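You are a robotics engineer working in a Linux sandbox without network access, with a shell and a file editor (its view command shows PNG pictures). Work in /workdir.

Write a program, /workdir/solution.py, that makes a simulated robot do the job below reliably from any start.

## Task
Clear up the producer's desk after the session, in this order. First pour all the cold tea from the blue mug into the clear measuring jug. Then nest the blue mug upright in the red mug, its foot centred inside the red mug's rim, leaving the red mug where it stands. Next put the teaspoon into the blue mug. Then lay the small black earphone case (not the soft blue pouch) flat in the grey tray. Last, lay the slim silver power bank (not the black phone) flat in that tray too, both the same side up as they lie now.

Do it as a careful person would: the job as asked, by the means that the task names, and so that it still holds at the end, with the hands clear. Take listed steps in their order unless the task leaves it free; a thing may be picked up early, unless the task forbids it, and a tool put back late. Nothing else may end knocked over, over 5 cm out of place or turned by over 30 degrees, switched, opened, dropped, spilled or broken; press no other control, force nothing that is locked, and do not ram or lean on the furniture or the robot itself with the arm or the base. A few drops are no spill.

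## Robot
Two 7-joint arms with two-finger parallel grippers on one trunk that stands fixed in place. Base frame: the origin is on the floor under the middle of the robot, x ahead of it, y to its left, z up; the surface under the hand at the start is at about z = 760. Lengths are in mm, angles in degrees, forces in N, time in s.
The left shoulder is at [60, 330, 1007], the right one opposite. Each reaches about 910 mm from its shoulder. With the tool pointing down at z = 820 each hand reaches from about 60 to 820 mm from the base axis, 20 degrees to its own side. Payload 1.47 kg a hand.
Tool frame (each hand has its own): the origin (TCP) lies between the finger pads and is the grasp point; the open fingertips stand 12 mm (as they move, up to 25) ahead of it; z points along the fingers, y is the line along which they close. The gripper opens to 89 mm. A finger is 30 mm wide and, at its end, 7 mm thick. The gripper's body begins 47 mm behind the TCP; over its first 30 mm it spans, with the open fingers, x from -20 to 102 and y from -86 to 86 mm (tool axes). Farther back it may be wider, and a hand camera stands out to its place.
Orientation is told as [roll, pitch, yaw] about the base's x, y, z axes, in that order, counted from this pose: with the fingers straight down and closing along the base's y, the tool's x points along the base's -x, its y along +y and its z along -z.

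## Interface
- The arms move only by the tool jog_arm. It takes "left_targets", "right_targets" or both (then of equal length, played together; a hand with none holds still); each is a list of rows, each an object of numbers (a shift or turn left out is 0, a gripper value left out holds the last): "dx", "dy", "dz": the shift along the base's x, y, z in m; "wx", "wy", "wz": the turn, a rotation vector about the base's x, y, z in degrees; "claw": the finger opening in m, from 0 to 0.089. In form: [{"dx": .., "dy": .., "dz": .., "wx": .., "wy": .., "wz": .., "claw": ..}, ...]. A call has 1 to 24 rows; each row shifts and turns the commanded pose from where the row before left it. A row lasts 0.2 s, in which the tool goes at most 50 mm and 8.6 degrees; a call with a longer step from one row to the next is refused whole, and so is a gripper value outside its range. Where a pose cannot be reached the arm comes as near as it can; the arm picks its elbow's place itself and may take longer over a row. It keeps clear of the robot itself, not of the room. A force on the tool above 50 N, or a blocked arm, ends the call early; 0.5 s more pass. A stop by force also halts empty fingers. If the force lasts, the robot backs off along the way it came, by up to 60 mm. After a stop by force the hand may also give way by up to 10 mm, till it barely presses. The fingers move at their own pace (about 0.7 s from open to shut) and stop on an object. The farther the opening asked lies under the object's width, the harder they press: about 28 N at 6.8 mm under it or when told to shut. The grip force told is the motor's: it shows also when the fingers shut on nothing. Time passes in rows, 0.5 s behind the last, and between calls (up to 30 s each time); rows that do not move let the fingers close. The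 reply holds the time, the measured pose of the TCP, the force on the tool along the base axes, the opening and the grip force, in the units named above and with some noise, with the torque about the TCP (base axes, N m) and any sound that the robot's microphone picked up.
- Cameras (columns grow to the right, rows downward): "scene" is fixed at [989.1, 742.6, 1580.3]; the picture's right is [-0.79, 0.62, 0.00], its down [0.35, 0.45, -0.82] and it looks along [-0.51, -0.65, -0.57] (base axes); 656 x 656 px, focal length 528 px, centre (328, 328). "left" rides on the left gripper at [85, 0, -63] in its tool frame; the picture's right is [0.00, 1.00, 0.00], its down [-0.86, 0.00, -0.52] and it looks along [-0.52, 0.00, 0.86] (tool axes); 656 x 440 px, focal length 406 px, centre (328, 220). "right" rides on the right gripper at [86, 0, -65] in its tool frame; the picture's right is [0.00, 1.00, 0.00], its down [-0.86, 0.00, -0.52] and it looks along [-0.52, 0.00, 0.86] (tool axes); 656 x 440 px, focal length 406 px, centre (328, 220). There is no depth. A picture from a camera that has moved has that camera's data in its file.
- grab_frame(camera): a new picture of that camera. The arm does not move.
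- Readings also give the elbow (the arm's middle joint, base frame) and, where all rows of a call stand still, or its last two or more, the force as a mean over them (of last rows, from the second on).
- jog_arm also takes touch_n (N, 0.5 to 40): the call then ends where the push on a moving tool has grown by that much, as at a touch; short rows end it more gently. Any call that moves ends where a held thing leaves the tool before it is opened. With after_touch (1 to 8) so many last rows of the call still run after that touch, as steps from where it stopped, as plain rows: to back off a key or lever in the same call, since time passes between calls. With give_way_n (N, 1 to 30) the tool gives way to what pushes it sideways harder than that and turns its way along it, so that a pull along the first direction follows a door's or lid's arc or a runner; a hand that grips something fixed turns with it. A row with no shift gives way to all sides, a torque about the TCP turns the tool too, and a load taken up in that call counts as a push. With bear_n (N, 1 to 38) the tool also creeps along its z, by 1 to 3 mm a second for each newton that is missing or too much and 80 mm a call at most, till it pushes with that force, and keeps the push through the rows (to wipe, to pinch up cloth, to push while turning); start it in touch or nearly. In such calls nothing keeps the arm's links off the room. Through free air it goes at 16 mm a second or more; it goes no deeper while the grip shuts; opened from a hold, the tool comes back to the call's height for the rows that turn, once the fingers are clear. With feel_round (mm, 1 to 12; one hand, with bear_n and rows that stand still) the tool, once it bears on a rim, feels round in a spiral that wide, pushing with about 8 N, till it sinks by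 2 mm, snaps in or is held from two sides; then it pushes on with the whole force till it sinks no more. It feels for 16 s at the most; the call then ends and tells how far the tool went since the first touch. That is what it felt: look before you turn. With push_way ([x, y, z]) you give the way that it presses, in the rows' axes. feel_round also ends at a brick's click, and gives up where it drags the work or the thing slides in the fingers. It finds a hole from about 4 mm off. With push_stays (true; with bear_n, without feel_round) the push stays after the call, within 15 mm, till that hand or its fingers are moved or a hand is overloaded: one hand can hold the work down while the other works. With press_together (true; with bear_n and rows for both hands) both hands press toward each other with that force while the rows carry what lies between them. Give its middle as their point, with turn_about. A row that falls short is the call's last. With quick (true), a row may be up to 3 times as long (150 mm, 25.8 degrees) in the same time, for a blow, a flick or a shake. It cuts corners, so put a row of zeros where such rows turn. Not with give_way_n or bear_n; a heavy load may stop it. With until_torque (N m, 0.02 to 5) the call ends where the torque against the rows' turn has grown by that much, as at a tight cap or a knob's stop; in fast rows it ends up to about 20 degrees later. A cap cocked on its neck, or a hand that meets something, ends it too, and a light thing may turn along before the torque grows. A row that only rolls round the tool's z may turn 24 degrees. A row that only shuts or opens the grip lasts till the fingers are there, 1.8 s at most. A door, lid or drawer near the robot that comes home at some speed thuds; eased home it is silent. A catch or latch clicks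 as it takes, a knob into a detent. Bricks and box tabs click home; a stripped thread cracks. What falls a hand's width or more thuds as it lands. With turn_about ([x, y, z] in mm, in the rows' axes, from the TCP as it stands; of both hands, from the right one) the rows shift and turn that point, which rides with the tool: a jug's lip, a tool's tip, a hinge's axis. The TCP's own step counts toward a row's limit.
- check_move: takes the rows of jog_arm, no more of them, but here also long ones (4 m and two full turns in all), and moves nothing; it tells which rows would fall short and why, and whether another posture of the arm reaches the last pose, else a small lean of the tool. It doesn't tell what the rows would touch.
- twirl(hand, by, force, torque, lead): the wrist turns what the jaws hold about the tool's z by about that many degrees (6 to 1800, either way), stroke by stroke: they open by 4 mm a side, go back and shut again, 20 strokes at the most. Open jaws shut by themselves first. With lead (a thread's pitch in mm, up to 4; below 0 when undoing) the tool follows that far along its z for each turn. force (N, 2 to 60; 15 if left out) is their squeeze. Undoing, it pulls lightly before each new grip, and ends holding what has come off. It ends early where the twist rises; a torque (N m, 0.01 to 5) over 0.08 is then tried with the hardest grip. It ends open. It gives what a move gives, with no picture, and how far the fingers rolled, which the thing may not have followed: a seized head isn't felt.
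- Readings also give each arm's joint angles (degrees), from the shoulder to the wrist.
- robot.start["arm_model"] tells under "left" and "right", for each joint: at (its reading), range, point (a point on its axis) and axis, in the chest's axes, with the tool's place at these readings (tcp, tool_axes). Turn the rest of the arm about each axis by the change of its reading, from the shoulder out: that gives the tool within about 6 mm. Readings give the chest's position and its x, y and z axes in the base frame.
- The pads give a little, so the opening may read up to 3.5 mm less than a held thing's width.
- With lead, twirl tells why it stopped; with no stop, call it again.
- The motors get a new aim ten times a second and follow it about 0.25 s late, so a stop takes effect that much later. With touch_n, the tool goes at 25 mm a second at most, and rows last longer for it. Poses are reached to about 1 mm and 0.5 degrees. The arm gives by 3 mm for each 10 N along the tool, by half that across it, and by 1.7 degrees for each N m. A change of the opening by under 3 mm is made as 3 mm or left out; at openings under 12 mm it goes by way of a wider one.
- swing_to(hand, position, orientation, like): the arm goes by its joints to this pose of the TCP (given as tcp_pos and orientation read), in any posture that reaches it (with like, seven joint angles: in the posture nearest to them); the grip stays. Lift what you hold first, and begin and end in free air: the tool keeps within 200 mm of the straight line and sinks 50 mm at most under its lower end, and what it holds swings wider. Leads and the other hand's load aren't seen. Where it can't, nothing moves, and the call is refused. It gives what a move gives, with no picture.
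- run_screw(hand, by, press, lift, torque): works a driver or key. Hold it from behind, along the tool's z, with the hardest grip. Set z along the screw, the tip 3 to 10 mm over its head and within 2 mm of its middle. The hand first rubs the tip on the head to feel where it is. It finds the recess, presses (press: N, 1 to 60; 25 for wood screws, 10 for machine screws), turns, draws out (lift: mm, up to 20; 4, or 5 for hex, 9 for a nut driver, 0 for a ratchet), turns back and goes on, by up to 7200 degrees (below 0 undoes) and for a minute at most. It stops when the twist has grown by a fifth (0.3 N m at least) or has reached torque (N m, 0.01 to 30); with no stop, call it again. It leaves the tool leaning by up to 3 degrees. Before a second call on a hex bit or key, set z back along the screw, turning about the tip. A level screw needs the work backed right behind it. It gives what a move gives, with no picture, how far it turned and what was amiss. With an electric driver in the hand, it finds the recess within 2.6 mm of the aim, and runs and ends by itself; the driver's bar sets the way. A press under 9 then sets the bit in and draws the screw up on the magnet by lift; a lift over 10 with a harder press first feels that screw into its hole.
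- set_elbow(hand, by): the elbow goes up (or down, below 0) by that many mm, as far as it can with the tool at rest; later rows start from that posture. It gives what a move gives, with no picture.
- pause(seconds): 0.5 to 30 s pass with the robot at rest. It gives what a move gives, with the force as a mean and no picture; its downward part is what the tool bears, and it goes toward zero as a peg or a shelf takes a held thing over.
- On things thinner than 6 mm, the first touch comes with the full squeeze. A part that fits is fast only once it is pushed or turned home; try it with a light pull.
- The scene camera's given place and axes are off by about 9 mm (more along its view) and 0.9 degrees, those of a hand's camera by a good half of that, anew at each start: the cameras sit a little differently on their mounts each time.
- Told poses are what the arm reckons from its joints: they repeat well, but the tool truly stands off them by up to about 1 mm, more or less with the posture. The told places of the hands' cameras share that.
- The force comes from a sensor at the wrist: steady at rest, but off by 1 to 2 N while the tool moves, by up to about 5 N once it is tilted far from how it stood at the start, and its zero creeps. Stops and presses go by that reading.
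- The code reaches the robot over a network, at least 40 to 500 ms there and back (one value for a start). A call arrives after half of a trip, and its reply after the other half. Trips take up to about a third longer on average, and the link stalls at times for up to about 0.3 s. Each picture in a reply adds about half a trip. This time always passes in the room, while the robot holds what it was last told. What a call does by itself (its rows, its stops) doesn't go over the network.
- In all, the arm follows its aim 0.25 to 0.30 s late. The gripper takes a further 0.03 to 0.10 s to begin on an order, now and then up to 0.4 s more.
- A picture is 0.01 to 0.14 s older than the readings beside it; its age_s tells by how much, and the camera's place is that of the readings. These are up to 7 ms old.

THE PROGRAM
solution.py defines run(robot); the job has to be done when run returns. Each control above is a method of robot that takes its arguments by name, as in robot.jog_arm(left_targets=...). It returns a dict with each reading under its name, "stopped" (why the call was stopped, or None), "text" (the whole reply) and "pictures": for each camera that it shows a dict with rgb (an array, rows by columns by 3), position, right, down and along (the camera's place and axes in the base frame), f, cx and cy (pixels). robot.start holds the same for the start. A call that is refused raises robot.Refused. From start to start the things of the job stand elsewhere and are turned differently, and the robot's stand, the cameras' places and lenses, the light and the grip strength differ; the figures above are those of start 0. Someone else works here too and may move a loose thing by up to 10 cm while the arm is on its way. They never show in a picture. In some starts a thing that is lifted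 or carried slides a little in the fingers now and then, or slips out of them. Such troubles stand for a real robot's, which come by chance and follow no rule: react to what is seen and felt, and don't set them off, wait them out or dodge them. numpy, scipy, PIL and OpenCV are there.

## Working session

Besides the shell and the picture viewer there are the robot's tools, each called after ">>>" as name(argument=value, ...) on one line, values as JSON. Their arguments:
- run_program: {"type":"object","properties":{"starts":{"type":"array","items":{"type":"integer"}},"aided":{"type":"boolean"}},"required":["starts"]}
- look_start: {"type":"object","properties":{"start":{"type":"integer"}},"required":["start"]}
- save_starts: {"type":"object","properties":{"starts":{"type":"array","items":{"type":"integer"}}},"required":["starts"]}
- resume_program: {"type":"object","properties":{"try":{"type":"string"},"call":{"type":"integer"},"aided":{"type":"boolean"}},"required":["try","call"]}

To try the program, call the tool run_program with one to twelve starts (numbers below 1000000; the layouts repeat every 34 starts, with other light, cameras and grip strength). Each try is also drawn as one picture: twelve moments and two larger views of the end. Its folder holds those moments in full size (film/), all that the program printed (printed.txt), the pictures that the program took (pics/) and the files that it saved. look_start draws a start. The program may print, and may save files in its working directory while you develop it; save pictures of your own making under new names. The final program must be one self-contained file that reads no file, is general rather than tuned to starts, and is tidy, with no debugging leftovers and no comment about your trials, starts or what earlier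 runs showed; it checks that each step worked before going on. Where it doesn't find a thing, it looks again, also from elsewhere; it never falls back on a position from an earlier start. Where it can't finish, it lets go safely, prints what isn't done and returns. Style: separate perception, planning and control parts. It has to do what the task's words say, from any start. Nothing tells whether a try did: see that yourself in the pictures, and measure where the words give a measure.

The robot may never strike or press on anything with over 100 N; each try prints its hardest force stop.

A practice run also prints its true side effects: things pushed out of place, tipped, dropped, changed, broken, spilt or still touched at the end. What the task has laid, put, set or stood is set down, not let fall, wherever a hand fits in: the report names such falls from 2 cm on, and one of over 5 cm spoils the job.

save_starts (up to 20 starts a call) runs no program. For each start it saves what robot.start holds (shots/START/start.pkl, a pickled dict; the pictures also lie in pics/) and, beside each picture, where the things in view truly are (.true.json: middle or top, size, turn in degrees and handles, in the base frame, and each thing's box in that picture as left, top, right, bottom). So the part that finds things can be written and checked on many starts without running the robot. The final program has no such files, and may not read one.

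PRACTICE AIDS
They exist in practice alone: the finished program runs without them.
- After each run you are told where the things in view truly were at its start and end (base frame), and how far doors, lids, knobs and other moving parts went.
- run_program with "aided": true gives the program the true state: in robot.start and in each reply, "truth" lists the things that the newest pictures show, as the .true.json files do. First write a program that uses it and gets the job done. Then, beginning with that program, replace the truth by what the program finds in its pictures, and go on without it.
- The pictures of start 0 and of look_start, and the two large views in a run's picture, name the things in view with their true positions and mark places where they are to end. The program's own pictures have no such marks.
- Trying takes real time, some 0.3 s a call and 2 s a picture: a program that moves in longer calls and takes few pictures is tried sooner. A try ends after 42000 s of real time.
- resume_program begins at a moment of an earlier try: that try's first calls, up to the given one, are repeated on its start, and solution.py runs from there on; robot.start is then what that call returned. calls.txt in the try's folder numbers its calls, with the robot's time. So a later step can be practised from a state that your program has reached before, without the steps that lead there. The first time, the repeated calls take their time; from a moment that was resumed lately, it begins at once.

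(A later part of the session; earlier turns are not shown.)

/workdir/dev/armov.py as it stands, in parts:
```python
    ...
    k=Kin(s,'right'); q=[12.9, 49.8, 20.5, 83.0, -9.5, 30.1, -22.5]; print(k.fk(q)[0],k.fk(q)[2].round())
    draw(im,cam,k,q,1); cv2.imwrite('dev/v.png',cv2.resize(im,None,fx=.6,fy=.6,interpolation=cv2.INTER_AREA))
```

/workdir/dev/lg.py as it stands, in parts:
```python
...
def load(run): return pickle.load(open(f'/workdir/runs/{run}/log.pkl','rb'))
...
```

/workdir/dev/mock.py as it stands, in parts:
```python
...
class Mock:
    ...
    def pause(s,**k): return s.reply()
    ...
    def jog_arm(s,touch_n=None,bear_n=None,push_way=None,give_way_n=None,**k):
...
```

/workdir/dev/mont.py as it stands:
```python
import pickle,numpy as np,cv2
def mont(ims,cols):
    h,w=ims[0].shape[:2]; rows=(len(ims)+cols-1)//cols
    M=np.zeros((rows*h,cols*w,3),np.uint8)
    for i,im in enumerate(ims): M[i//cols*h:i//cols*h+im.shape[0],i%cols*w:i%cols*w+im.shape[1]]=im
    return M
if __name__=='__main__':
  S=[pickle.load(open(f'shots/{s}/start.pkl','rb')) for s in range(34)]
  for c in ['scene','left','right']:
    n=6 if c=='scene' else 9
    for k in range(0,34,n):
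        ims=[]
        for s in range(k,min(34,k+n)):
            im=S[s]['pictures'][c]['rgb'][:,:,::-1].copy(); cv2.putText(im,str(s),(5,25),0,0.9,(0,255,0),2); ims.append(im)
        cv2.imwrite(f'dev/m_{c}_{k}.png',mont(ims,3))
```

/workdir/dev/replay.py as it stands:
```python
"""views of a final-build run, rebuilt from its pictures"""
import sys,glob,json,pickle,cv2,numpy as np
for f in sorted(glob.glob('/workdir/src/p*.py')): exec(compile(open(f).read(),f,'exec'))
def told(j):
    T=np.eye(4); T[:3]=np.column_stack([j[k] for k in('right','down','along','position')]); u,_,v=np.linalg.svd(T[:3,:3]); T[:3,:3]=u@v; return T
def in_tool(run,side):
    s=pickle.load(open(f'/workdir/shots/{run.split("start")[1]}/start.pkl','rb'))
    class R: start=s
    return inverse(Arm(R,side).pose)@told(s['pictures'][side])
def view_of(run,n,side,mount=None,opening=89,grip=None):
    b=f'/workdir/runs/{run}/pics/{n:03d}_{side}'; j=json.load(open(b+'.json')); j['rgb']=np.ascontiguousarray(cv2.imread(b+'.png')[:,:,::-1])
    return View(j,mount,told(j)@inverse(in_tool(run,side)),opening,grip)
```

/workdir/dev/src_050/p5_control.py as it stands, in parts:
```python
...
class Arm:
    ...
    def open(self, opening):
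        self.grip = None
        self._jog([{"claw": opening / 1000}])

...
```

View /workdir/runs/050_start162/film.png

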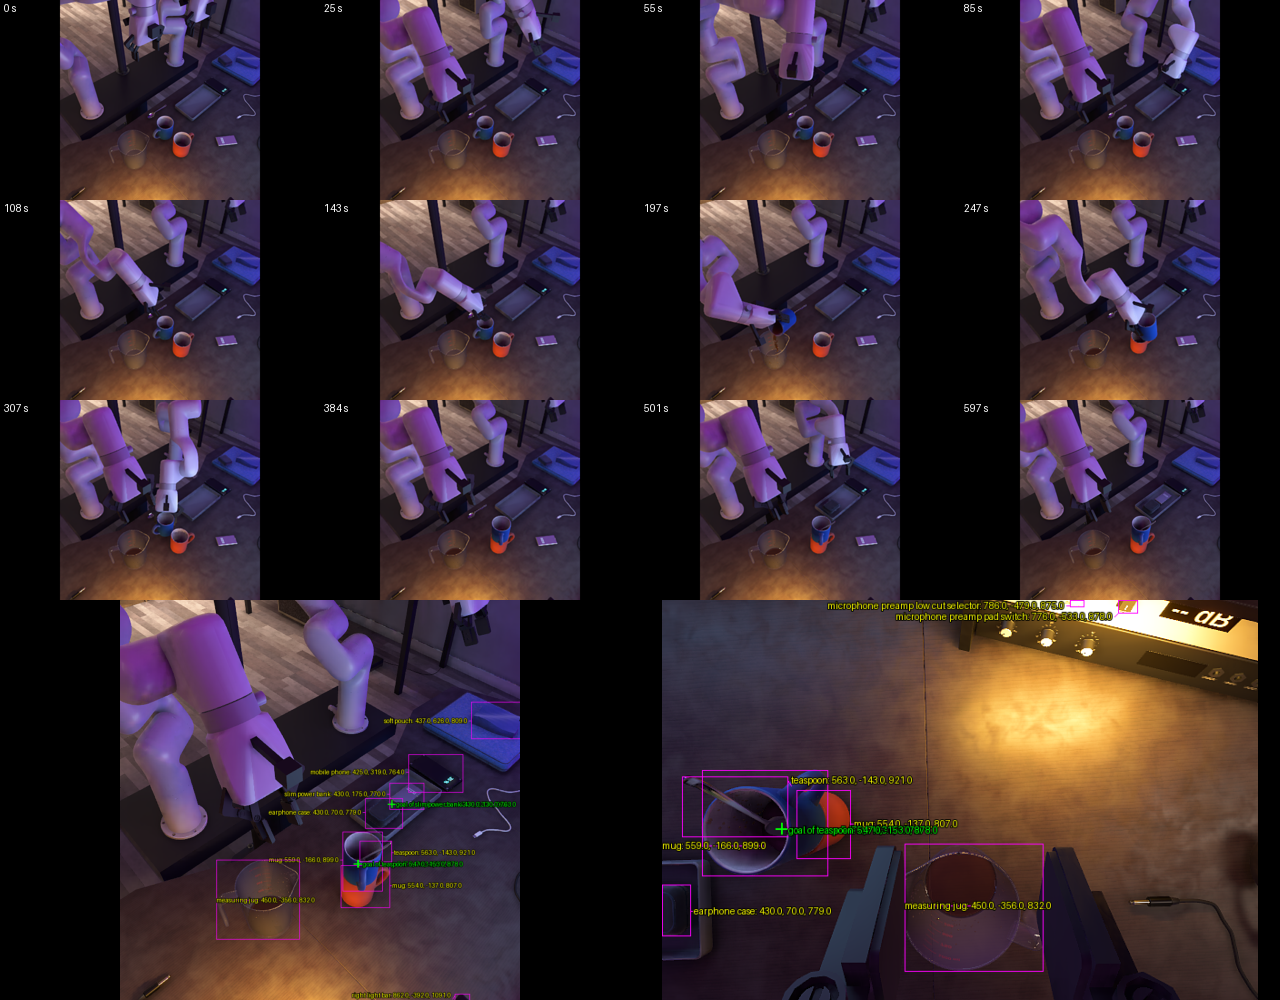

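```bash
cd /workdir && sed -n 108,150p runs/050_start162/calls.txt | cut -c1-120 | tr '\n' ';'; echo; python - <<'E'
import sys,cv2,numpy as np,json
sys.path.insert(0,'dev')
from mont import mont
from replay import *
ims=[]
for n in (126,137,141,147,164):
    f=f'runs/050_start162/pics/{n:03d}_right'
    im=(255*(cv2.imread(f+'.png')/255.)**.7).astype(np.uint8); im=cv2.resize(im,None,fx=.7,fy=.7,interpolation=cv2.INTER_AREA)
    j=json.load(open(f+'.json')); cv2.putText(im,f"{n} t={j.get('time_s')}",(3,14),0,.5,(0,255,0),1); ims.append(im); print(n,{k:v for k,v in j.items() if k in('time_s','position','along')})
im=cv2.imread('runs/050_start162/film/07_247s.png'); h,w=im.shape[:2]; print(h,w)
c=im[int(h*.3):int(h*.85),int(w*.15):int(w*.95)]; ims.append(cv2.resize((255*(c/255.)**.7).astype(np.uint8),(ims[0].shape[1],ims[0].shape[0])))
cv2.imwrite('dev/v.png',mont(ims,3))
E
```

```text
108 214.1 s jog_arm;109 215.4 s pause;110 215.7 s grab_frame;111 216.6 s check_move;112 219.5 s jog_arm;113 220.8 s pause;114 221.1 s grab_frame;115 222.0 s check_move;116 224.6 s jog_arm;117 225.8 s jog_arm;118 227.1 s pause;119 227.5 s grab_frame;120 229.6 s jog_arm;121 230.8 s jog_arm;122 232.1 s pause;123 233.8 s jog_arm;124 235.1 s pause;125 236.6 s jog_arm;126 238.1 s jog_arm;127 239.2 s jog_arm;128 240.5 s pause;129 243.3 s jog_arm;130 245.1 s pause;131 246.6 s jog_arm;132 248.9 s jog_arm;133 250.2 s pause;134 250.5 s grab_frame;135 251.4 s check_move;136 254.3 s jog_arm;137 255.5 s set_elbow;138 257.0 s jog_arm;139 258.1 s set_elbow;140 260.8 s jog_arm;141 263.7 s jog_arm;142 265.0 s jog_arm;143 267.2 s jog_arm;144 268.8 s jog_arm;145 271.5 s jog_arm;146 272.6 s jog_arm;147 275.1 s jog_arm;148 276.9 s jog_arm;149 278.3 s set_elbow;150 279.6 s pause;
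126 {'position': [460.2, -297.6, 1096.9], 'along': [0.1374, -0.0776, -0.9875]}
137 {'position': [459.4, -299.5, 1110.7], 'along': [0.1399, -0.0678, -0.9878]}
141 {'position': [453.2, -197.9, 1106.2], 'along': [0.1456, 0.0434, -0.9884]}
147 {'position': [583.7, -157.8, 1045.1], 'along': [0.153, 0.0541, -0.9867]}
164 {'position': [573.4, -139.4, 1100.4], 'along': [0.1258, 0.055, -0.9905]}
400 640
```

View /workdir/dev/v.png

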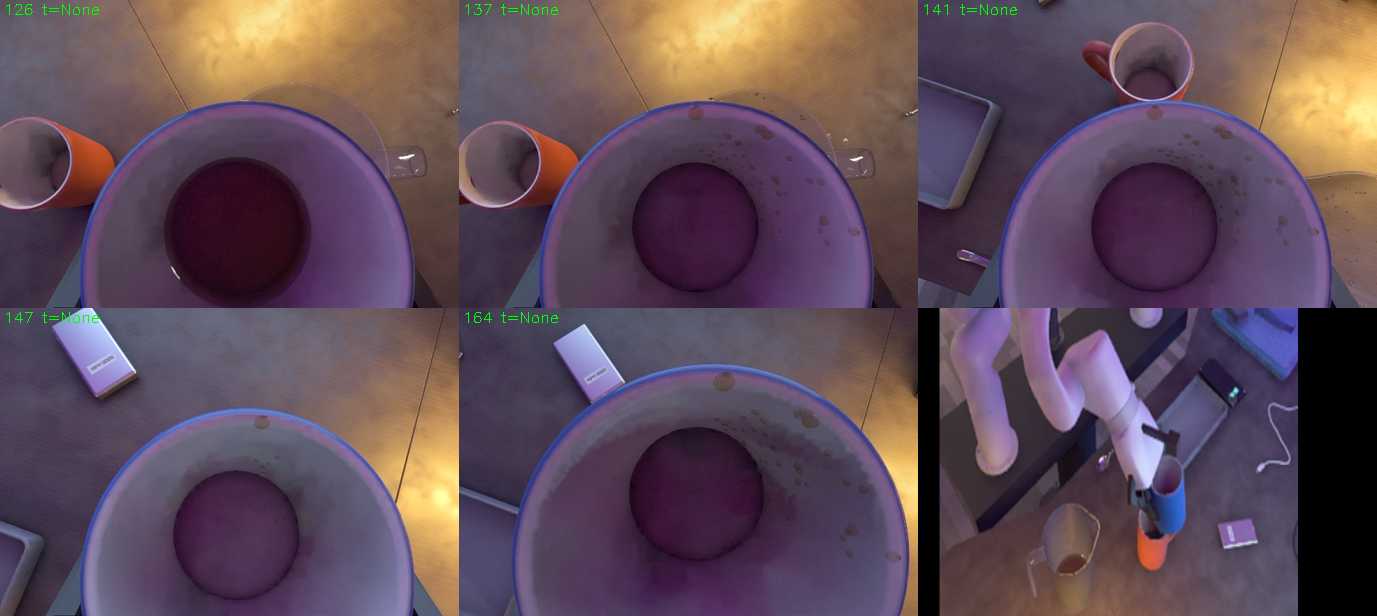

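>>> save_starts(starts=[157,158,159,160,161,162,163,164,165,166,167,168])

```text
shots/157: start.pkl, pics/000_scene.true.json, pics/000_right.true.json, pics/000_left.true.json
shots/158: start.pkl, pics/000_scene.true.json, pics/000_right.true.json, pics/000_left.true.json
shots/159: start.pkl, pics/000_scene.true.json, pics/000_right.true.json, pics/000_left.true.json
shots/160: start.pkl, pics/000_scene.true.json, pics/000_right.true.json, pics/000_left.true.json
shots/161: start.pkl, pics/000_scene.true.json, pics/000_right.true.json, pics/000_left.true.json
shots/162: start.pkl, pics/000_scene.true.json, pics/000_right.true.json, pics/000_left.true.json
shots/163: start.pkl, pics/000_scene.true.json, pics/000_right.true.json, pics/000_left.true.json
shots/164: start.pkl, pics/000_scene.true.json, pics/000_right.true.json, pics/000_left.true.json
shots/165: start.pkl, pics/000_scene.true.json, pics/000_right.true.json, pics/000_left.true.json
shots/166: start.pkl, pics/000_scene.true.json, pics/000_right.true.json, pics/000_left.true.json
shots/167: start.pkl, pics/000_scene.true.json, pics/000_right.true.json, pics/000_left.true.json
shots/168: start.pkl, pics/000_scene.true.json, pics/000_right.true.json, pics/000_left.true.json
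```

```bash
cd /workdir && cat > solution.py <<'E'
def run(robot):
    s = robot.start
    print("STOP:", s.get("stopped"))
    print({k: v for k, v in s.items() if k.startswith("right") or k == "time_s"})
    print([(t["name"], t.get("centre"), t.get("yaw"), t.get("tilt")) for t in s.get("truth", []) if t["name"] == "mug"])
    print(s["text"][:500])
E
```

```text
(no output)
```

>>> resume_program(try="050_start162", call=128, aided=true)

```text
start 162: the program ran to its end; ended at 241 s after 0 calls; force stops 0; side effects: tea mug is still touched; tea mug does not stay where it was left; picture: runs/052_start162/film.png
truly, at the start (base frame, mm): mug middle [450.0, -168.0, 807.0], turned -90.0 degrees; measuring jug middle [450.0, -356.0, 832.0], turned -115.0 degrees; mug middle [568.0, -141.0, 807.0], turned 86.0 degrees; teaspoon middle [323.0, -81.0, 767.0], turned -88.0 degrees; earphone case middle [333.0, 511.0, 809.0], turned -108.0 degrees; drive tray top [430.0, 130.0, 763.0], turned -90.0 degrees; slim power bank middle [684.0, 37.0, 766.0], turned 144.0 degrees; drive tray middle [430.0, 130.0, 772.0], turned -90.0 degrees
truly, at the end (base frame, mm): mug middle [558.0, -166.0, 915.0], turned -136.0 degrees; measuring jug middle [450.0, -356.0, 832.0], turned -115.0 degrees; mug middle [570.0, -148.0, 807.0], turned 78.0 degrees; teaspoon middle [323.0, -81.0, 767.0], turned -88.0 degrees; earphone case middle [333.0, 511.0, 809.0], turned -108.0 degrees; drive tray top [430.0, 130.0, 763.0], turned -90.0 degrees; slim power bank middle [684.0, 37.0, 766.0], turned 144.0 degrees; drive tray middle [430.0, 130.0, 772.0], turned -90.0 degrees; headphone amplifier singer level knob middle [782.0, -410.0, 810.0], turned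 to -0.0 degrees (shut 0.0, open 270.0); right light bar middle [862.0, -392.0, 1091.0], turned -90.0 degrees; laptop lead plug middle [644.0, 208.0, 763.0], turned -100.0 degrees; mobile phone middle [425.0, 319.0, 764.0], turned -93.0 degrees
truly, parts that move: microphone preamp pad switch turns from -7 (shut) to 7 (open) degrees: -7 at the start, -7 to -7 on the way, -7 at the end; headphone amplifier singer level knob turns from 0 (shut) to 270 (open) degrees: -0 at the start, -0 to -0 on the way, -0 at the end; headphone amplifier guest level knob turns from 0 (shut) to 270 (open) degrees: -0 at the start, -0 to -0 on the way, -0 at the end; wide screen power key slides from 0 (shut) to 3 (open) mm: -0 at the start, -0 to -0 on the way, -0 at the end
STOP: None
{'time_s': 240.5, 'right_tcp_pos': [561.6, -163.2, 927.6], 'right_orientation': [0.6, 40.7, -161.3], 'right_contact_force': [1.5, -0.4, -1.3], 'right_mean force': [0.27, 0.91, -2.26], 'right_torque': [-0.08, 0.19, -0.01], 'right_finger_gap': 76.4, 'right_finger_force': 27.7, 'right_joint angles': [22.1, -0.5, -6.7, 145.0, -16.2, -5.4, 13.6], 'right_elbow': [107.9, -317.1, 1299.9]}
[('mug', [561.0, -171.0, 917.0], -136.0, 4), ('mug', [570.0, -148.0, 807.0], 78.0, 0)]
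time_s: 240.5
left_tcp_pos: [401.6, 371.4, 1180.9]
left_orientation: [0.2, 31.6, -172.7]
left_contact_force: [0.1, 0.3, -0.2]
left_mean force: [0.07, -0.36, -0.35]
left_torque: [-0.02, 0.0, 0.0]
left_finger_gap: 88.8
left_finger_force: 0.0
left_joint angles: [-6.4, -48.2, -0.3, 132.7, -0.4, 63.9, 0.7]
left_elbow: [-121.9, 310.0, 1242.2]
right_tcp_pos: [561.6, -163.2, 927.6]
right_orientation: [0.6, 40.7, -161.3]
right_contact_force: [1.5, -0.4, -1.3]
right_mean force: [0.27, 0.91, -2.26]
right_t
```

>>> resume_program(try="050_start162", call=129, aided=true)

```text
start 162: the program ran to its end; ended at 243 s after 0 calls; force stops 1, the hardest at 50 N; side effects: tea mug is still touched; picture: runs/053_start162/film.png
truly, at the start (base frame, mm): mug middle [450.0, -168.0, 807.0], turned -90.0 degrees; measuring jug middle [450.0, -356.0, 832.0], turned -115.0 degrees; mug middle [568.0, -141.0, 807.0], turned 86.0 degrees; teaspoon middle [323.0, -81.0, 767.0], turned -88.0 degrees; earphone case middle [333.0, 511.0, 809.0], turned -108.0 degrees; drive tray top [430.0, 130.0, 763.0], turned -90.0 degrees; slim power bank middle [684.0, 37.0, 766.0], turned 144.0 degrees; drive tray middle [430.0, 130.0, 772.0], turned -90.0 degrees
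truly, at the end (base frame, mm): mug middle [562.0, -164.0, 915.0], turned -136.0 degrees; measuring jug middle [450.0, -356.0, 832.0], turned -115.0 degrees; mug middle [562.0, -140.0, 809.0], turned 73.0 degrees; teaspoon middle [323.0, -81.0, 767.0], turned -88.0 degrees; earphone case middle [333.0, 511.0, 809.0], turned -108.0 degrees; drive tray top [430.0, 130.0, 763.0], turned -90.0 degrees; slim power bank middle [684.0, 37.0, 766.0], turned 144.0 degrees; drive tray middle [430.0, 130.0, 772.0], turned -90.0 degrees; right light bar middle [862.0, -392.0, 1091.0], turned -90.0 degrees; laptop lead plug middle [644.0, 208.0, 763.0], turned -100.0 degrees; mobile phone middle [425.0, 319.0, 764.0], turned -93.0 degrees
STOP: stopped in row 10 (right hand): the force on the tool passed its limit at 50 N (the readings are from after the stop); the commanded pose is now the measured one
{'time_s': 243.3, 'right_tcp_pos': [551.4, -151.2, 910.1], 'right_orientation': [-1.1, 39.5, -162.0], 'right_contact_force': [-7.7, -9.3, 13.4], 'right_torque': [-0.43, -1.03, -0.74], 'right_finger_gap': 76.4, 'right_finger_force': 26.7, 'right_joint angles': [21.7, 1.1, -5.5, 145.6, -20.5, -6.6, 19.0], 'right_elbow': [116.1, -313.1, 1298.9], "right joints allow a turn about the tool's z of": [240.0, -240.0]}
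[('mug', [553.0, -157.0, 902.0], -136.0, 6), ('mug', [562.0, -144.0, 808.0], 73.0, 3)]
time_s: 243.3
left_tcp_pos: [402.5, 364.9, 1181.7]
left_orientation: [-0.3, 31.6, -173.4]
left_contact_force: [1.2, -3.6, 0.1]
left_torque: [0.31, 0.11, 0.18]
left_finger_gap: 88.8
left_finger_force: 0.1
left_joint angles: [-6.3, -48.2, 0.3, 132.7, -0.3, 64.0, 0.7]
left_elbow: [-122.0, 310.1, 1240.9]
right_tcp_pos: [551.4, -151.2, 910.1]
right_orientation: [-1.1, 39.5, -162.0]
right_contact_force: [-7.7, -9.3, 13.4]
right_torque: [-0.43, -1.03, -0.74]
right_finger_gap: 76.4
right_finger_force: 2
```

>>> resume_program(try="050_start162", call=130, aided=true)

```text
start 162: the program ran to its end; ended at 245 s after 0 calls; force stops 0; side effects: tea mug is still touched; tea mug does not stay where it was left; picture: runs/054_start162/film.png
truly, at the start (base frame, mm): mug middle [450.0, -168.0, 807.0], turned -90.0 degrees; measuring jug middle [450.0, -356.0, 832.0], turned -115.0 degrees; mug middle [568.0, -141.0, 807.0], turned 86.0 degrees; teaspoon middle [323.0, -81.0, 767.0], turned -88.0 degrees; earphone case middle [333.0, 511.0, 809.0], turned -108.0 degrees; drive tray top [430.0, 130.0, 763.0], turned -90.0 degrees; slim power bank middle [684.0, 37.0, 766.0], turned 144.0 degrees; drive tray middle [430.0, 130.0, 772.0], turned -90.0 degrees
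truly, at the end (base frame, mm): mug middle [555.0, -165.0, 906.0], turned -136.0 degrees; measuring jug middle [450.0, -356.0, 832.0], turned -115.0 degrees; mug middle [568.0, -151.0, 807.0], turned 74.0 degrees; teaspoon middle [323.0, -81.0, 767.0], turned -88.0 degrees; earphone case middle [333.0, 511.0, 809.0], turned -108.0 degrees; drive tray top [430.0, 130.0, 763.0], turned -90.0 degrees; slim power bank middle [684.0, 37.0, 766.0], turned 144.0 degrees; drive tray middle [430.0, 130.0, 772.0], turned -90.0 degrees; laptop lead plug middle [644.0, 208.0, 763.0], turned -100.0 degrees; right light bar middle [862.0, -392.0, 1091.0], turned -90.0 degrees; mobile phone middle [425.0, 319.0, 764.0], turned -93.0 degrees
STOP: None
{'time_s': 244.4, 'right_tcp_pos': [551.3, -150.3, 914.1], 'right_orientation': [0.0, 39.8, -160.5], 'right_contact_force': [-1.8, 2.7, -3.5], 'right_mean force': [0.41, 0.47, -1.24], 'right_torque': [-0.23, -0.02, -0.17], 'right_finger_gap': 76.4, 'right_finger_force': 27.7, 'right_joint angles': [22.1, 0.7, -6.7, 145.5, -24.5, -6.5, 21.3], 'right_elbow': [113.9, -315.1, 1298.9]}
[('mug', [550.0, -158.0, 903.0], -136.0, 1), ('mug', [569.0, -151.0, 808.0], 74.0, 0)]
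time_s: 244.4
left_tcp_pos: [402.0, 369.7, 1181.0]
left_orientation: [0.2, 31.6, -172.8]
left_contact_force: [0.6, 0.0, -0.5]
left_mean force: [0.11, -0.44, -0.37]
left_torque: [0.01, 0.02, 0.03]
left_finger_gap: 88.8
left_finger_force: 0.0
left_joint angles: [-6.4, -48.1, 0.0, 132.6, -0.3, 63.9, 0.9]
left_elbow: [-121.9, 310.0, 1242.2]
right_tcp_pos: [551.3, -150.3, 914.1]
right_orientation: [0.0, 39.8, -160.5]
right_contact_force: [-1.8, 2.7, -3.5]
right_mean force: [0.41, 0.47, -1.24]
right_t
```

```bash
cd /workdir && cp dev/final_050.py solution.py
```

```text
(no output)
```

```bash
cd /workdir && cat > solution.py <<'E'
def show(tag, s):
    print(tag, s["time_s"], s["right_tcp_pos"], s["right_orientation"], s["right_joint angles"], s["right_contact_force"], s["left_tcp_pos"], s["stopped"])
def run(robot):
    show("start", robot.start)
    for i in range(10):
        show("pause", robot.pause(seconds=0.5))
    show("long", robot.pause(seconds=5))
    for i in range(3):
        show("pause", robot.pause(seconds=0.5))
    show("up", robot.jog_arm(right_targets=[{"dz": 0.01}] * 3))
    for i in range(4):
        show("pause", robot.pause(seconds=0.5))
    import json
    print([ (j["range"]) for j in robot.start["arm_model"]["right"]["joints"]] if "arm_model" in robot.start else None)
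E
python - <<'E'
import pickle
s=pickle.load(open('/workdir/shots/162/start.pkl','rb')); print(s['arm_model']['right'])
E
```

```text
{'at': [65.79, -24.35, -24.82, 98.3, -10.27, 103.82, -139.51], 'range': [[-175.0, 175.0], [-116.0, 118.0], [-175.0, 175.0], [-3.0, 181.0], [-175.0, 175.0], [-95.0, 178.0], [-175.0, 175.0]], 'point': [[60.0, -330.0, 0.0], [60.0, -330.0, 0.0], [10.5, -440.2, 266.9], [48.4, -409.6, 286.6], [296.5, -216.1, 442.4], [296.5, -216.1, 442.4], [354.3, -166.8, 345.4]], 'axis': [[0.0, 0.0, 1.0], [-0.9121, 0.41, 0.0], [-0.1691, -0.376, 0.911], [-0.671, 0.7209, 0.1731], [0.7387, 0.6303, 0.2387], [-0.649, 0.7608, -0.0001], [0.0, -0.0002, -1.0]], 'slides': [False, False, False, False, False, False, False], 'tcp': [354.3, -166.8, 195.6], 'tool_axes': [[-1.0, 0.0003, 0.0], [0.0003, 1.0, -0.0002], [0.0, -0.0002, -1.0]]}
```

>>> resume_program(try="050_start162", call=128)

```text
start 162: the program crashed; ended at 270 s after 19 calls; force stops 0; side effects: tea mug tipped; brewed mug was pushed out of place; picture: runs/055_start162/film.png
truly, at the start (base frame, mm): mug middle [450.0, -168.0, 807.0], turned -90.0 degrees; measuring jug middle [450.0, -356.0, 832.0], turned -115.0 degrees; mug middle [568.0, -141.0, 807.0], turned 86.0 degrees; teaspoon middle [323.0, -81.0, 767.0], turned -88.0 degrees; earphone case middle [333.0, 511.0, 809.0], turned -108.0 degrees; drive tray top [430.0, 130.0, 763.0], turned -90.0 degrees; slim power bank middle [684.0, 37.0, 766.0], turned 144.0 degrees; drive tray middle [430.0, 130.0, 772.0], turned -90.0 degrees
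truly, at the end (base frame, mm): mug middle [560.0, -76.0, 791.0], turned -51.0 degrees; measuring jug middle [450.0, -356.0, 832.0], turned -115.0 degrees; mug middle [520.0, 17.0, 807.0], turned 8.0 degrees; teaspoon middle [323.0, -81.0, 767.0], turned -88.0 degrees; earphone case middle [333.0, 511.0, 809.0], turned -108.0 degrees; drive tray top [408.0, 160.0, 763.0], turned -94.0 degrees; slim power bank middle [684.0, 37.0, 766.0], turned 144.0 degrees; drive tray middle [408.0, 160.0, 772.0], turned -94.0 degrees; right light bar middle [862.0, -392.0, 1091.0], turned -90.0 degrees; laptop lead plug middle [644.0, 208.0, 763.0], turned -100.0 degrees; mobile phone middle [425.0, 324.0, 764.0], turned -92.0 degrees
179.0] None
pause 249.7 [552.1, -121.4, 937.0] [0.7, 42.1, -157.5] [19.4, -0.5, -1.5, 143.8, -25.8, -5.9, 22.4] [-5.0, 31.1, 3.8] [400.0, 379.7, 1178.4] None
pause 250.9 [534.0, -107.4, 917.9] [1.3, 39.9, -154.2] [20.6, 0.2, -0.5, 145.6, -24.4, -6.3, 20.1] [-17.2, 28.9, -13.3] [400.2, 378.9, 1177.7] None
pause 252.2 [529.8, -107.2, 912.9] [1.4, 39.3, -153.8] [21.0, 0.2, -0.5, 146.2, -23.4, -6.2, 19.0] [-23.9, 27.6, -16.3] [400.5, 378.0, 1178.2] None
pause 253.5 [524.2, -107.6, 903.2] [0.9, 38.4, -153.9] [22.9, 0.7, -1.4, 147.3, -18.9, -6.8, 15.3] [-26.8, 29.7, -19.9] [401.2, 375.0, 1179.2] None
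long 259.3 [560.3, -160.6, 926.9] [0.4, 40.5, -161.4] [22.3, -0.5, -6.4, 145.0, -15.2, -5.2, 13.0] [0.7, 0.8, 0.8] [401.5, 371.0, 1180.6] None
pause 260.6 [560.3, -160.6, 926.9] [0.4, 40.5, -161.4] [22.3, -0.5, -6.4, 145.0, -15.2, -5.2, 13.0] [0.7, 0.7, 0.7] [401.5, 371.0, 1180.6] None
pause 261.9 [560.3, -160.6, 926.9] [0.4, 40.5, -161.4] [22.3, -0.5, -6.4, 145.0, -15.2, -5.2, 13.0] [0.8, 0.9, 0.7] [401.5, 371.0, 1180.6] None
pause 263.5 [560.3, -160.6, 926.9] [0.4, 40.5, -161.4] [22.3, -0.5, -6.4, 145.0, -15.2, -5.2, 13.0] [0.7, 0.9, 0.6] [401.5, 371.0, 1180.6] None
up 264.2 [560.2, -160.7, 929.2] [0.4, 40.5, -161.3] [22.4, -0.8, -6.4, 145.0, -14.9, -4.8, 12.8] [0.1, 0.9, 0.8] [401.5, 371.0, 1180.6] stopped in row 1 (right hand): the held thing left the tool; the commanded pose is now the measured one
pause 265.5 [560.3, -160.7, 929.1] [0.4, 40.5, -161.3] [22.4, -0.8, -6.5, 145.0, -14.9, -4.8, 12.8] [0.1, 0.9, 0.6] [401.5, 371.0, 1180.6] None
pause 266.8 [560.3, -160.7, 929.1] [0.4, 40.5, -161.3] [22.4, -0.8, -6.5, 145.0, -14.9, -4.8, 12.8] [0.3, 0.7, 0.6] [401.5, 371.0, 1180.6] None
pause 268.1 [560.3, -160.7, 929.1] [0.4, 40.5, -161.4] [22.4, -0.8, -6.5, 145.0, -14.9, -4.8, 12.8] [0.0, 0.6, 0.5] [401.5, 371.0, 1180.6] None
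pause 269.4 [560.3, -160.7, 929.1] [0.4, 40.5, -161.4] [22.4, -0.8, -6.5, 145.0, -14.9, -4.8, 12.8] [0.3, 0.8, 0.7] [401.5, 371.0, 1180.6] None
Traceback (most recent call last):
  File "solution.py", line 14, in run
    print([ (j["range"]) for j in robot.start["arm_model"]["right"]["joints"]] if "arm_model" in robot.start else None)
                                  ~~~~~~~~~~~~~~~~~~~~~~~~~~~~~~~~~^^^^^^^^^^
KeyError: 'joints'
```

```bash
cd /workdir && cp solution.py dev/probe_rest.py && cp dev/final_050.py solution.py && cat src/p4_planning.py
```

```text
# ======================================================================================
# Planning
# ======================================================================================

SHOULDERS = {"left": np.array([60.0, 330.0, 1007.0]), "right": np.array([60.0, -330.0, 1007.0])}
CAMERA_PLACE = np.array([86.0, 0.0, -65.0])
CAMERA_TILT = 31.3
WRIST_BACK, WRIST_OFFSET, WRIST_BULGE, UPPER_ARM, FOREARM = 247.0, 76.0, 48.0, 298.0, 351.0
LONGEST_STRETCH = 642.0
TRAVEL_MARGIN = 25.0
CEILING = DESK + 265.0          # all the things lie well below this
STEEPEST_CLIMB = 4.0
STRAY = 100.0                   # how far a loose thing may have been moved unseen
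APPROACH_OPENING = {BLUE: FULL_OPENING, SPOON: 34.0, CASE: 82.0, BANK: 72.0}
RELEASE_OPENING = {BLUE: FULL_OPENING, SPOON: 22.0, CASE: 77.0, BANK: 62.0}
LIFT = {BLUE: 30.0, SPOON: 26.0, CASE: 45.0, BANK: 30.0}
SPOON_TIPS = 1.2                # the fingertips' height over the desk as they take the spoon
POUR_ANGLES = np.arange(0.0, 116.0, 5.0)
POUR_HEIGHTS = ([0, 30, 45, 60, 75, 100, 115], [115, 94, 65, 46, 36, 34, 50])   # of the lip over the jug, by angle
RETURN_HEIGHTS = ([0, 50, 100, 115], [130, 112, 55, 50])                        # with room for a mug that has swung


@dataclass
class Option:
    """One way to do a step: the hand's poses in their order, and what it costs."""
    cost: float
    poses: list
    side: str = None
    grip: Grip = None


def cheapest(options):
    return sorted((option for option in options if np.isfinite(option.cost)), key=lambda option: option.cost)


def radial(side, pose):
    return azimuth(place_of(pose) - SHOULDERS[side])


def twist_of(side, hand):
    """How far the wrist is turned from having the camera outward."""
    return wrap(side_of(hand) - radial(side, hand))


def stretch(side, hand):
    """The distance from the shoulder to the wrist joint."""
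    line = apply(hand, -WRIST_BACK * UP) - SHOULDERS[side]
    axial = line @ hand[:3, 2]
    return np.hypot(axial, np.sqrt(line @ line - axial ** 2) - WRIST_OFFSET)


def forearm_balls(side, hand):
    """Balls along the forearm, for a raised elbow. It ends beside the tool's axis, and bulges outward there."""
    wrist, axis = apply(hand, -WRIST_BACK * UP), hand[:3, 2]
    line = SHOULDERS[side] - wrist
    span = np.clip(np.linalg.norm(line) - WRIST_OFFSET / 2, 100.0, UPPER_ARM + FOREARM)
    along = (span ** 2 + FOREARM ** 2 - UPPER_ARM ** 2) / (2 * span)
    elbow = wrist + line * along / span + 0.5 * np.sqrt(max(FOREARM ** 2 - along ** 2, 0.0)) * UP
    hinge = np.cross(axis, elbow - wrist)
    hinge /= np.linalg.norm(hinge)
    spine = np.linspace(wrist + WRIST_OFFSET * np.cross(hinge, axis), elbow, 6)
    bulge = spine[:3] + WRIST_BULGE * (hinge if side == "left" else -hinge)
    return np.column_stack([np.vstack([spine, bulge]), np.full(9, 55.0)])


def clearance(world, side, poses, balls, skip=(), spread=lambda thing: 0.0):
    """The least distance of the arm, at any of the poses, from the things of the world, each widened by its spread."""
    cloud = np.vstack([part for pose in poses for part in (moved_balls(pose, balls), forearm_balls(side, pose))])
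    gaps = [(prism.distance(apply(inverse(pose), cloud[:, :3]), spread(thing)) - cloud[:, 3]).min()
            for thing, pose in world.items() if thing not in skip for prism in thing.prisms]
    return min(gaps, default=np.inf)


def crowding(gap):
    return (max(20 - gap, 0) / 6) ** 2


def forearm_crowding(world, side, hand):
    """A cost for a forearm that passes near things; it wants more room than the hand, as its place is less sure."""
    return crowding(clearance(world, side, [hand], np.zeros((0, 4))) / 3)


def strain(world, side, poses, balls, skip=()):
    """A cost for poses that are far, cramped, twisted or close to other things; infinite if they cannot be."""
    stretches = [stretch(side, pose) for pose in poses]
    if max(stretches) > LONGEST_STRETCH:
        return np.inf
    gap = clearance(world, side, poses, balls, skip)
    if gap < 1.0:
        return np.inf
    return ((max(max(stretches) - 540, 0) / 45) ** 2 + (max(260 - min(stretches), 0) / 45) ** 2
            + crowding(gap) + (abs(twist_of(side, poses[0])) / 130) ** 4)


# ---------------------------------------------------------------- places to look from

OUTLOOK_HEIGHT = 520.0
FIRST_OUTLOOKS = {"left": ((440, 380, 0), (380, 540, 0), (590, 40, 0), (520, 120, 60), (520, 60, -60)),  # x, y, twist
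                  "right": ((570, -350, 0), (700, -400, 0), (600, -130, 50), (540, -300, -55))}
MORE_OUTLOOKS = (("right", 600, -130), ("right", 440, -170), ("right", 680, -480), ("right", 400, -480),
                 ("left", 610, 30), ("left", 450, 200), ("left", 380, 540), ("left", 600, 520))


def aimed(hand, target, height, pitch=0.0):
    """The hand shifted so that its camera, `height` above the target, sees it `pitch` above the picture's middle."""
    ray = (hand @ turn((pitch - CAMERA_TILT) * Y))[:3, 2]
    camera = target + ray * height / ray[2]
    return shift(camera - apply(hand, CAMERA_PLACE)) @ hand


def view_from_above(side, target, height, twist=0.0, pitch=0.0):
    """A hand pose that looks down at the target, as steeply as the reach allows."""
    for tilt in np.arange(CAMERA_TILT, 70, 6):
        hand = aimed(hand_pose(target, azimuth(target - SHOULDERS[side]) + twist, tilt), target, height, pitch)
        if stretch(side, hand) < LONGEST_STRETCH - 25:
            break
    return hand


def outlook(side, x, y, twist):
    return view_from_above(side, np.array([x, y, DESK]), OUTLOOK_HEIGHT, twist)


def looking_side(place):
    return "left" if place[1] > 40 else "right"


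def outlooks_for(place):
    """Sides and hand poses that overlook the whole desk, those nearest to a place first."""
    spots = [(side, x, y, twist) for twist in (0, 60, -60) for side, x, y in MORE_OUTLOOKS]
    spots.sort(key=lambda spot: np.linalg.norm(place[:2] - spot[1:3]) + 5 * abs(spot[3]))
    return [(spot[0], outlook(*spot)) for spot in spots]


def viewpoint(hand, target, pose):
    """Where a hand, about to work at `hand`, sees its target past what it holds."""
    top = top_of(target, pose)
    if target is TRAY:
        ends = top + np.outer([-0.5, 0.5], TRAY.body.length * pose[:3, 0])
        return aimed(hand, ends[np.argmax(ends @ heading(side_of(hand)))], 180, 21)
    return aimed(hand, top, 300, 16) if target is JUG else aimed(hand, top, 250, 18)


def within_reach(side, hand, spare=15.0):
    """The pose, drawn toward the shoulder as far as it takes to reach it."""
    while stretch(side, hand) > LONGEST_STRETCH - spare and level_distance(hand, shift(SHOULDERS[side])) > 100:
        hand = shift(-3 * heading(radial(side, hand))) @ hand
    return hand


def in_free_air(world, side, hand, balls):
    """The pose, drawn in and raised as far as it takes to be in easy reach and well clear of the things."""
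    hand = within_reach(side, hand)
    while clearance(world, side, [hand], balls, spread=lambda thing: 15.0) < TRAVEL_MARGIN:
        hand = within_reach(side, raised(hand, 10))
    return hand


# ---------------------------------------------------------------- ways through the air

def sweep(side, start, end, twist):
    """Poses from start to end that turn the wrist, now at `twist`, the way that keeps it within its range."""
    spin = twist_of(side, end) - twist + wrap(radial(side, end) - radial(side, start))
    unspun = stepped(end, np.zeros(3), -spin * UP)
    shares = np.linspace(0, 1, int(abs(spin) // 75) + 2)
    return [stepped(blend(start, unspun, share), np.zeros(3), share * spin * UP) for share in shares]


def itinerary(side, start, twist, poses):
    """A few poses that stand for the whole way from start through the poses, for a check of the reach."""
    way = []
    for pose in poses:
        spin = np.linalg.norm(step_between(start, pose)[1])
        if spin > 25 or np.linalg.norm(step_between(start, pose)[0]) > 30 and spin < 1 or pose is poses[-1]:
            way += sweep(side, start, pose, twist)[1:]
            start, twist = pose, twist_of(side, pose)
    return way


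def at_level(side, pose, level):
    return within_reach(side, raised(pose, level - pose[2, 3]), spare=0.0)


def clear_level(world, side, pose, balls, lowest, spread):
    """The least height, from `lowest` on, above which a hand over this pose clears the desk and the things."""
    cloud = moved_balls(pose, balls)
    hang = pose[2, 3] - (cloud[:, 2] - cloud[:, 3]).min()
    lowest = max(lowest, DESK + TRAVEL_MARGIN + hang)
    for level in np.arange(lowest, CEILING + hang, 12.0)[::-1]:
        if clearance(world, side, [at_level(side, pose, level)], balls, spread=spread) < TRAVEL_MARGIN:
            return level + 12.0
    return lowest


def climb(world, side, start, level, balls):
    """The way from a pose up to a level; it swerves where the straight one would come close to something."""
    rises = np.linspace(0, level - start[2, 3], int(abs(level - start[2, 3]) // 15) + 2)[1:]
    options = []
    for swerve in (np.zeros(3), *heading(np.arange(0, 360, 45))):
        poses = [at_level(side, shift(min(rise, 60) * swerve) @ start, start[2, 3] + rise) for rise in rises]
        poses.append(at_level(side, start, level))
        options.append(Option(crowding(clearance(world, side, poses, balls)) + 3 * swerve.any(), poses))
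        if options[0].cost < 3:
            break
    return cheapest(options)[0]


def route(world, side, start, end, balls, twist, loaded, unsure):
    """The legs of a way up, over the things and down. It passes over the unsure ones wherever they may have gone,
    and keeps a load low as long as it can."""
    way = sweep(side, start, end, twist)
    count = int(np.linalg.norm(place_of(end) - place_of(start)) / (len(way) - 1) // 25) + 4
    way = [blend(a, b, share) for a, b in zip(way, way[1:]) for share in np.arange(count) / count] + [end]
    levels = np.array([clear_level(world, side, pose, balls, min(start[2, 3], end[2, 3]),
                                   lambda thing: STRAY if thing in unsure else 10.0) for pose in way])
    if loaded:
        run = np.linspace(0, level_distance(start, end), len(way))
        levels = np.max(levels - STEEPEST_CLIMB * np.abs(run - run[:, None]), axis=1)
        levels = np.minimum(np.maximum.accumulate(levels), np.maximum.accumulate(levels[::-1])[::-1])
    else:
        levels = np.maximum(levels.max(), [pose[2, 3] for pose in way])
    levels[[0, -1]] = np.maximum(levels[[0, -1]], [start[2, 3], end[2, 3]])
    return (climb(world, side, start, levels[0], balls).poses,
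            [at_level(side, pose, level) for pose, level in zip(way[1:], levels[1:])],
            climb(world, side, end, levels[-1], balls).poses[-2::-1] + [end])


# ---------------------------------------------------------------- grasps, in the thing's frame

def resting_hand(x, side, tilt, roll, opening, tips):
    """A grasp whose lowest finger corner lies `tips` above the support, with the pads over x."""
    hand = hand_pose(np.zeros(3), side, tilt, roll)
    tip = fingertip(opening)
    corners = apply(hand, [[a, b * opening / 2, tip] for a, b in product((-15, 15), (-1, 1))])
    return shift([x - corners[:, 0].mean(), -corners[:, 1].mean(), tips - corners[:, 2].min()]) @ hand


def grasps(thing):
    """Pairs of a cost and a hand pose."""
    if thing is BLUE:       # with the pads well below the rim, near its weight, the mug does not swing as it is tipped
        for tilt, handle in product((40, 50), (-52, -42, -32, 32, 42, 52, 148, 164, 180, 196, 212)):
            place = (thing.height - 30) * UP - (tilt - 22) / 2 * heading(-handle)
            yield (tilt - 40) / 10, hand_pose(place, -handle, tilt)
    elif thing is SPOON:    # best leaning a little toward the bowl; only the neck stands high enough for a rolled hand
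        holds = [*product([-18], (15, 30, 0, -30), [0]), *product([-4], (0, 30, -30), (0, -10, 10))]
        for (x, lean, roll), side in product(holds, (180, 0)):
            yield (9 * (lean != 15) + (x + 18) / 7 + abs(roll) / 2 + 1.5 * (side == 0),
                   resting_hand(x, side, -lean if side else lean, roll, thing.grip_width, SPOON_TIPS))
    else:
        tips = 7.0 if thing is CASE else 2.5
        for x, side, tilt, roll in product((0, -16, 16), (0, 180), (0, 8, 15, 22, 30, 45), (0, -3, 3, -6, 6)):
            yield ((x / 8) ** 2 + (tilt / 30) ** 2 + (roll / 3) ** 2,
                   resting_hand(x, side, tilt, roll, thing.grip_width, tips))


def hover_height(thing):
    """How far above its grasp the hand stands when the fingers are clear of the thing."""
    return 66.0 if thing is BLUE else thing.height + 22.0


def pickups(world, sides, thing, destinations):
    """Grasps of a thing, judged together with the best that `destinations` offers for them."""
    options = []
    for side, (cost, local) in product(sides, grasps(thing)):
        hand = world[thing] @ local
        poses = [raised(hand, hover_height(thing) + 20), hand]
        cost += strain(world, side, poses, hand_balls(APPROACH_OPENING[thing]), skip=[thing])
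        if np.isfinite(cost):
            cost += forearm_crowding(world, side, hand)
        options.append(Option(cost, poses, side, Grip(thing, inverse(local))))
    rest = {other: pose for other, pose in world.items() if other is not thing}
    options = cheapest(options)[:10]
    for option in options:
        lifted = raised(option.poses[-1], LIFT[thing])
        option.cost += climb(rest, option.side, lifted, CEILING, option.grip.balls()).cost
        for destination in destinations:
            onward = cheapest(destination(rest, option.side, option.grip))
            option.cost += onward[0].cost if onward else np.inf
            option.poses = option.poses + (onward[0].poses if onward else [])
    return cheapest(options)


# ---------------------------------------------------------------- destinations of a held thing

def upright_hand(grip, place, side):
    """The hand that holds its thing upright at a place, with the camera toward the azimuth `side`."""
    return grip.hand_for(standing(place, side - side_of(grip.hand_for(np.eye(4)))))


def pour_poses(jug, grip, way, lip, lift, heights):
    """Hand poses that tip the mug toward the azimuth `way`, about the lip that lies `lip` round from the camera."""
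    to_lip = heading(way) * BLUE.body.width / 2 + BLUE.height * UP
    upright = upright_hand(grip, -to_lip, way - lip)
    spot = top_of(JUG, jug) - 15 * heading(way)
    return [shift(spot + (np.interp(angle, *heights) + lift) * UP) @ turn(angle * heading(way + 90)) @ upright
            for angle in POUR_ANGLES]


def pours(world, side, grip):
    """Pours across the arm's line, with the hand leaning outward, so that the wrist stays in front of the jug."""
    jug, balls = world[JUG], grip.balls()
    handle = -side_of(grip.hand_for(np.eye(4)))
    farthest = np.linalg.norm((place_of(jug) - SHOULDERS[side])[:2]) + 85
    for lip, swerve, lift in product((-48, 48), (0, -15, 15, 30), (0, 15)):
        if abs(wrap(handle - lip)) < 70:
            continue
        way = radial(side, jug) + np.sign(lip) * (90 + swerve)
        poses = pour_poses(jug, grip, way, lip, lift, POUR_HEIGHTS)
        poses += pour_poses(jug, grip, way, lip, 0, RETURN_HEIGHTS)[-2::-1]
        cloud = np.vstack([moved_balls(pose, balls) for pose in poses[::4]])
        beyond = (np.linalg.norm(cloud[:, :2] - SHOULDERS[side][:2], axis=1) + cloud[:, 3]).max() - farthest
        cost = strain(world, side, poses[::2] + poses[-1:], balls) + (max(beyond, 0) / 10) ** 2
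        yield Option(cost + (swerve / 30) ** 2 + lift / 5, poses)


def nestings(world, side, grip):
    """The mug on the red one's rim, with its handle away from the things that are still to be taken."""
    seat = top_of(RED, world[RED]) - NEST_DEPTH * UP
    for twist in (0, -25, 25, -50, 50, -80, 80):
        hand = upright_hand(grip, seat, radial(side, world[RED]) + twist)
        poses = [raised(hand, 22), hand]
        handle = apply(hand @ grip.offset, 70 * X)
        room = min(thing.body.distance(apply(inverse(world[thing]), handle) * [1, 1, 0])
                   for thing in (SPOON, CASE, BANK))
        cost = strain(world, side, poses, grip.balls(FULL_OPENING), skip=[RED])
        yield Option(cost + (twist / 60) ** 2 + (max(80 - room, 0) / 25) ** 2, poses)


def spoon_drops(later_pickups, world, side, grip):
    """The spoon bowl down on the mug's floor, its handle leaning away from the hand and out of the arm's later way."""
    floor = apply(world[BLUE], MUG_FLOOR * UP)
    for lean, twist in product((20, 12), range(90, 271, 20)):
        toward_hand = radial(side, world[BLUE]) + twist
        tip = floor + heading(toward_hand) * lean * 0.55
        hand = grip.hand_for(standing(tip, toward_hand) @ turn((90 - lean) * Y) @ shift([-70, 0, -8]))
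        poses = [raised(hand, BLUE.height + 15), raised(hand, 50), hand]
        cost = strain(world, side, poses, hand_balls(RELEASE_OPENING[SPOON]))
        left_there = {SPOON: leaning_spoon(world[BLUE], toward_hand + 180)}
        cost += sum(forearm_crowding(left_there, pickup.side, pickup.poses[1]) for pickup in later_pickups)
        yield Option(cost + ((twist - 180) / 90) ** 2, poses)


def tray_slots(world, side, grip):
    """The thing lengthwise at either end of the tray."""
    tray, thing = world[TRAY], grip.thing
    end = (TRAY.body.length - thing.body.length) / 2 - TRAY.body.wall - 16
    for along, yaw in product((-end, end, -end + 10, end - 10), (0, 180)):
        hand = grip.hand_for(tray @ standing([along, 0, TRAY_FLOOR], yaw))
        poses = [raised(hand, TRAY.height + 25), hand]
        yield Option(strain(world, side, poses, grip.balls(RELEASE_OPENING[thing])), poses)


def set_downs(home, world, side, grip):
    """The thing at the place where it stood at first, turned as little as may be."""
    for yaw in (0, -45, 45, -90, 90, 180):
        hand = grip.hand_for(home @ turn(yaw * UP))
        poses = [raised(hand, 45), hand]
        yield Option(strain(world, side, poses, grip.balls(RELEASE_OPENING[grip.thing])) + abs(yaw) / 6, poses)
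```

```bash
cd /workdir && cut -c1-220 runs/055_start162/printed.txt | head -14; cat dev/lg.py; ls runs/*/log.pkl | wc -l; ls runs/*/log.pkl | sed 's/runs\///; s/_start.*//' | uniq -c | tr '\n' ' '
```

```text
start 240.5 [561.6, -163.2, 927.6] [0.6, 40.7, -161.3] [22.1, -0.5, -6.7, 145.0, -16.2, -5.4, 13.6] [1.5, -0.4, -1.3] [401.6, 371.4, 1180.9] None
pause 241.8 [560.2, -159.6, 926.7] [0.8, 40.6, -160.8] [21.8, -0.4, -6.3, 145.0, -17.6, -5.4, 14.7] [-0.2, 2.0, -2.8] [401.8, 372.4, 1180.8] None
pause 243.1 [548.0, -141.7, 918.1] [1.1, 39.6, -158.3] [22.5, 0.0, -5.0, 145.7, -17.9, -5.5, 14.7] [-13.2, 22.2, -11.7] [400.8, 373.4, 1180.9] None
pause 244.4 [584.3, -220.5, 939.1] [-0.9, 41.4, -169.4] [22.1, -1.2, -12.0, 143.7, -12.3, -4.0, 11.5] [17.3, -31.8, 12.1] [403.1, 365.7, 1181.8] None
pause 245.7 [544.6, -137.1, 914.9] [1.3, 39.2, -157.6] [22.2, 0.2, -4.6, 145.8, -19.9, -5.5, 16.3] [-17.1, 25.4, -14.4] [400.7, 374.0, 1180.8] None
pause 247.1 [575.9, -162.0, 953.8] [1.1, 43.0, -162.3] [18.6, -1.4, -5.0, 141.9, -26.0, -3.9, 23.0] [14.4, 5.7, 10.5] [400.9, 376.3, 1179.4] None
pause 248.3 [566.7, -143.8, 947.6] [0.6, 42.9, -160.5] [18.9, -0.9, -3.6, 142.7, -26.1, -5.1, 23.0] [5.2, 24.9, 8.7] [400.2, 378.1, 1179.0] None
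pause 249.7 [552.1, -121.4, 937.0] [0.7, 42.1, -157.5] [19.4, -0.5, -1.5, 143.8, -25.8, -5.9, 22.4] [-5.0, 31.1, 3.8] [400.0, 379.7, 1178.4] None
pause 250.9 [534.0, -107.4, 917.9] [1.3, 39.9, -154.2] [20.6, 0.2, -0.5, 145.6, -24.4, -6.3, 20.1] [-17.2, 28.9, -13.3] [400.2, 378.9, 1177.7] None
pause 252.2 [529.8, -107.2, 912.9] [1.4, 39.3, -153.8] [21.0, 0.2, -0.5, 146.2, -23.4, -6.2, 19.0] [-23.9, 27.6, -16.3] [400.5, 378.0, 1178.2] None
pause 253.5 [524.2, -107.6, 903.2] [0.9, 38.4, -153.9] [22.9, 0.7, -1.4, 147.3, -18.9, -6.8, 15.3] [-26.8, 29.7, -19.9] [401.2, 375.0, 1179.2] None
long 259.3 [560.3, -160.6, 926.9] [0.4, 40.5, -161.4] [22.3, -0.5, -6.4, 145.0, -15.2, -5.2, 13.0] [0.7, 0.8, 0.8] [401.5, 371.0, 1180.6] None
pause 260.6 [560.3, -160.6, 926.9] [0.4, 40.5, -161.4] [22.3, -0.5, -6.4, 145.0, -15.2, -5.2, 13.0] [0.7, 0.7, 0.7] [401.5, 371.0, 1180.6] None
pause 261.9 [560.3, -160.6, 926.9] [0.4, 40.5, -161.4] [22.3, -0.5, -6.4, 145.0, -15.2, -5.2, 13.0] [0.8, 0.9, 0.7] [401.5, 371.0, 1180.6] None
import pickle,glob,cv2,sys,numpy as np
sys.path.insert(0,'/workdir/dev')
from mont import mont
def load(run): return pickle.load(open(f'/workdir/runs/{run}/log.pkl','rb'))
def rgb(run,e): return np.ascontiguousarray(cv2.imread(e['file'])[:,:,::-1])
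def frames(run):
    E=[e for e in load(run) if e['name']=='grab_frame']
    F=sorted((f for f in glob.glob(f'/workdir/runs/{run}/pics/*.png') if not f.split('/')[-1].startswith('000_')),key=lambda f:int(f.split('/')[-1].split('_')[0]))
    assert len(E)==len(F),(len(E),len(F))
    for e,f in zip(E,F): e['file']=f; e['run']=run; assert e['side'] in f.split('/')[-1]
    return E
def sheet(items,cols=5,scale=.5,gamma=.75,out='/workdir/dev/v.png'):
    ims=[]
    for run,e in items:
        im=(255*(rgb(run,e)[:,:,::-1]/255.)**gamma).astype(np.uint8); im=cv2.resize(im,None,fx=scale,fy=scale,interpolation=cv2.INTER_AREA)
        cv2.putText(im,f"{run[4:]} {e['n']} {'/'.join(e['stack'][-2:])}",(3,14),0,0.45,(0,255,0),1); ims.append(im)
    cv2.imwrite(out,mont(ims,cols))
def calls(run,a=0,b=9999):
    for e in load(run):
        if a<=e['n']<=b and e['name'] not in('grab_frame','check_move'):
            r=e['r']; k=e['kw']; h='left' if 'left_targets' in k or k.get('hand')=='left' else 'right'
            print(e['n'],e['name'][:3],h[0],len(k.get(h+'_targets',[])),r['time_s'],r[h+'_tcp_pos'],'J',np.round(r[h+'_joint angles']).astype(int).tolist(),'el',round(r[h+'_elbow'][2]),'F',r.get(h+'_mean force',r[h+'_contact_force']),'g',r[h+'_finger_gap'],'T' if r['stopped'] else '')
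if __name__=='__main__':
    run=sys.argv[2]
    if sys.argv[1]=='c': calls(run,*map(int,sys.argv[3:]))
    else:
        a,b=map(int,sys.argv[3:5]) if len(sys.argv)>3 else (0,9999)
        sheet([(run,e) for e in frames(run) if a<=e['n']<=b])
71
      1 003       1 004       1 005       1 007       1 008       2 009      12 010       2 011       8 012       6 015       8 020       8 022      10 023       1 024       1 025       1 026       1 029       4 037       1 041       1 049 
```

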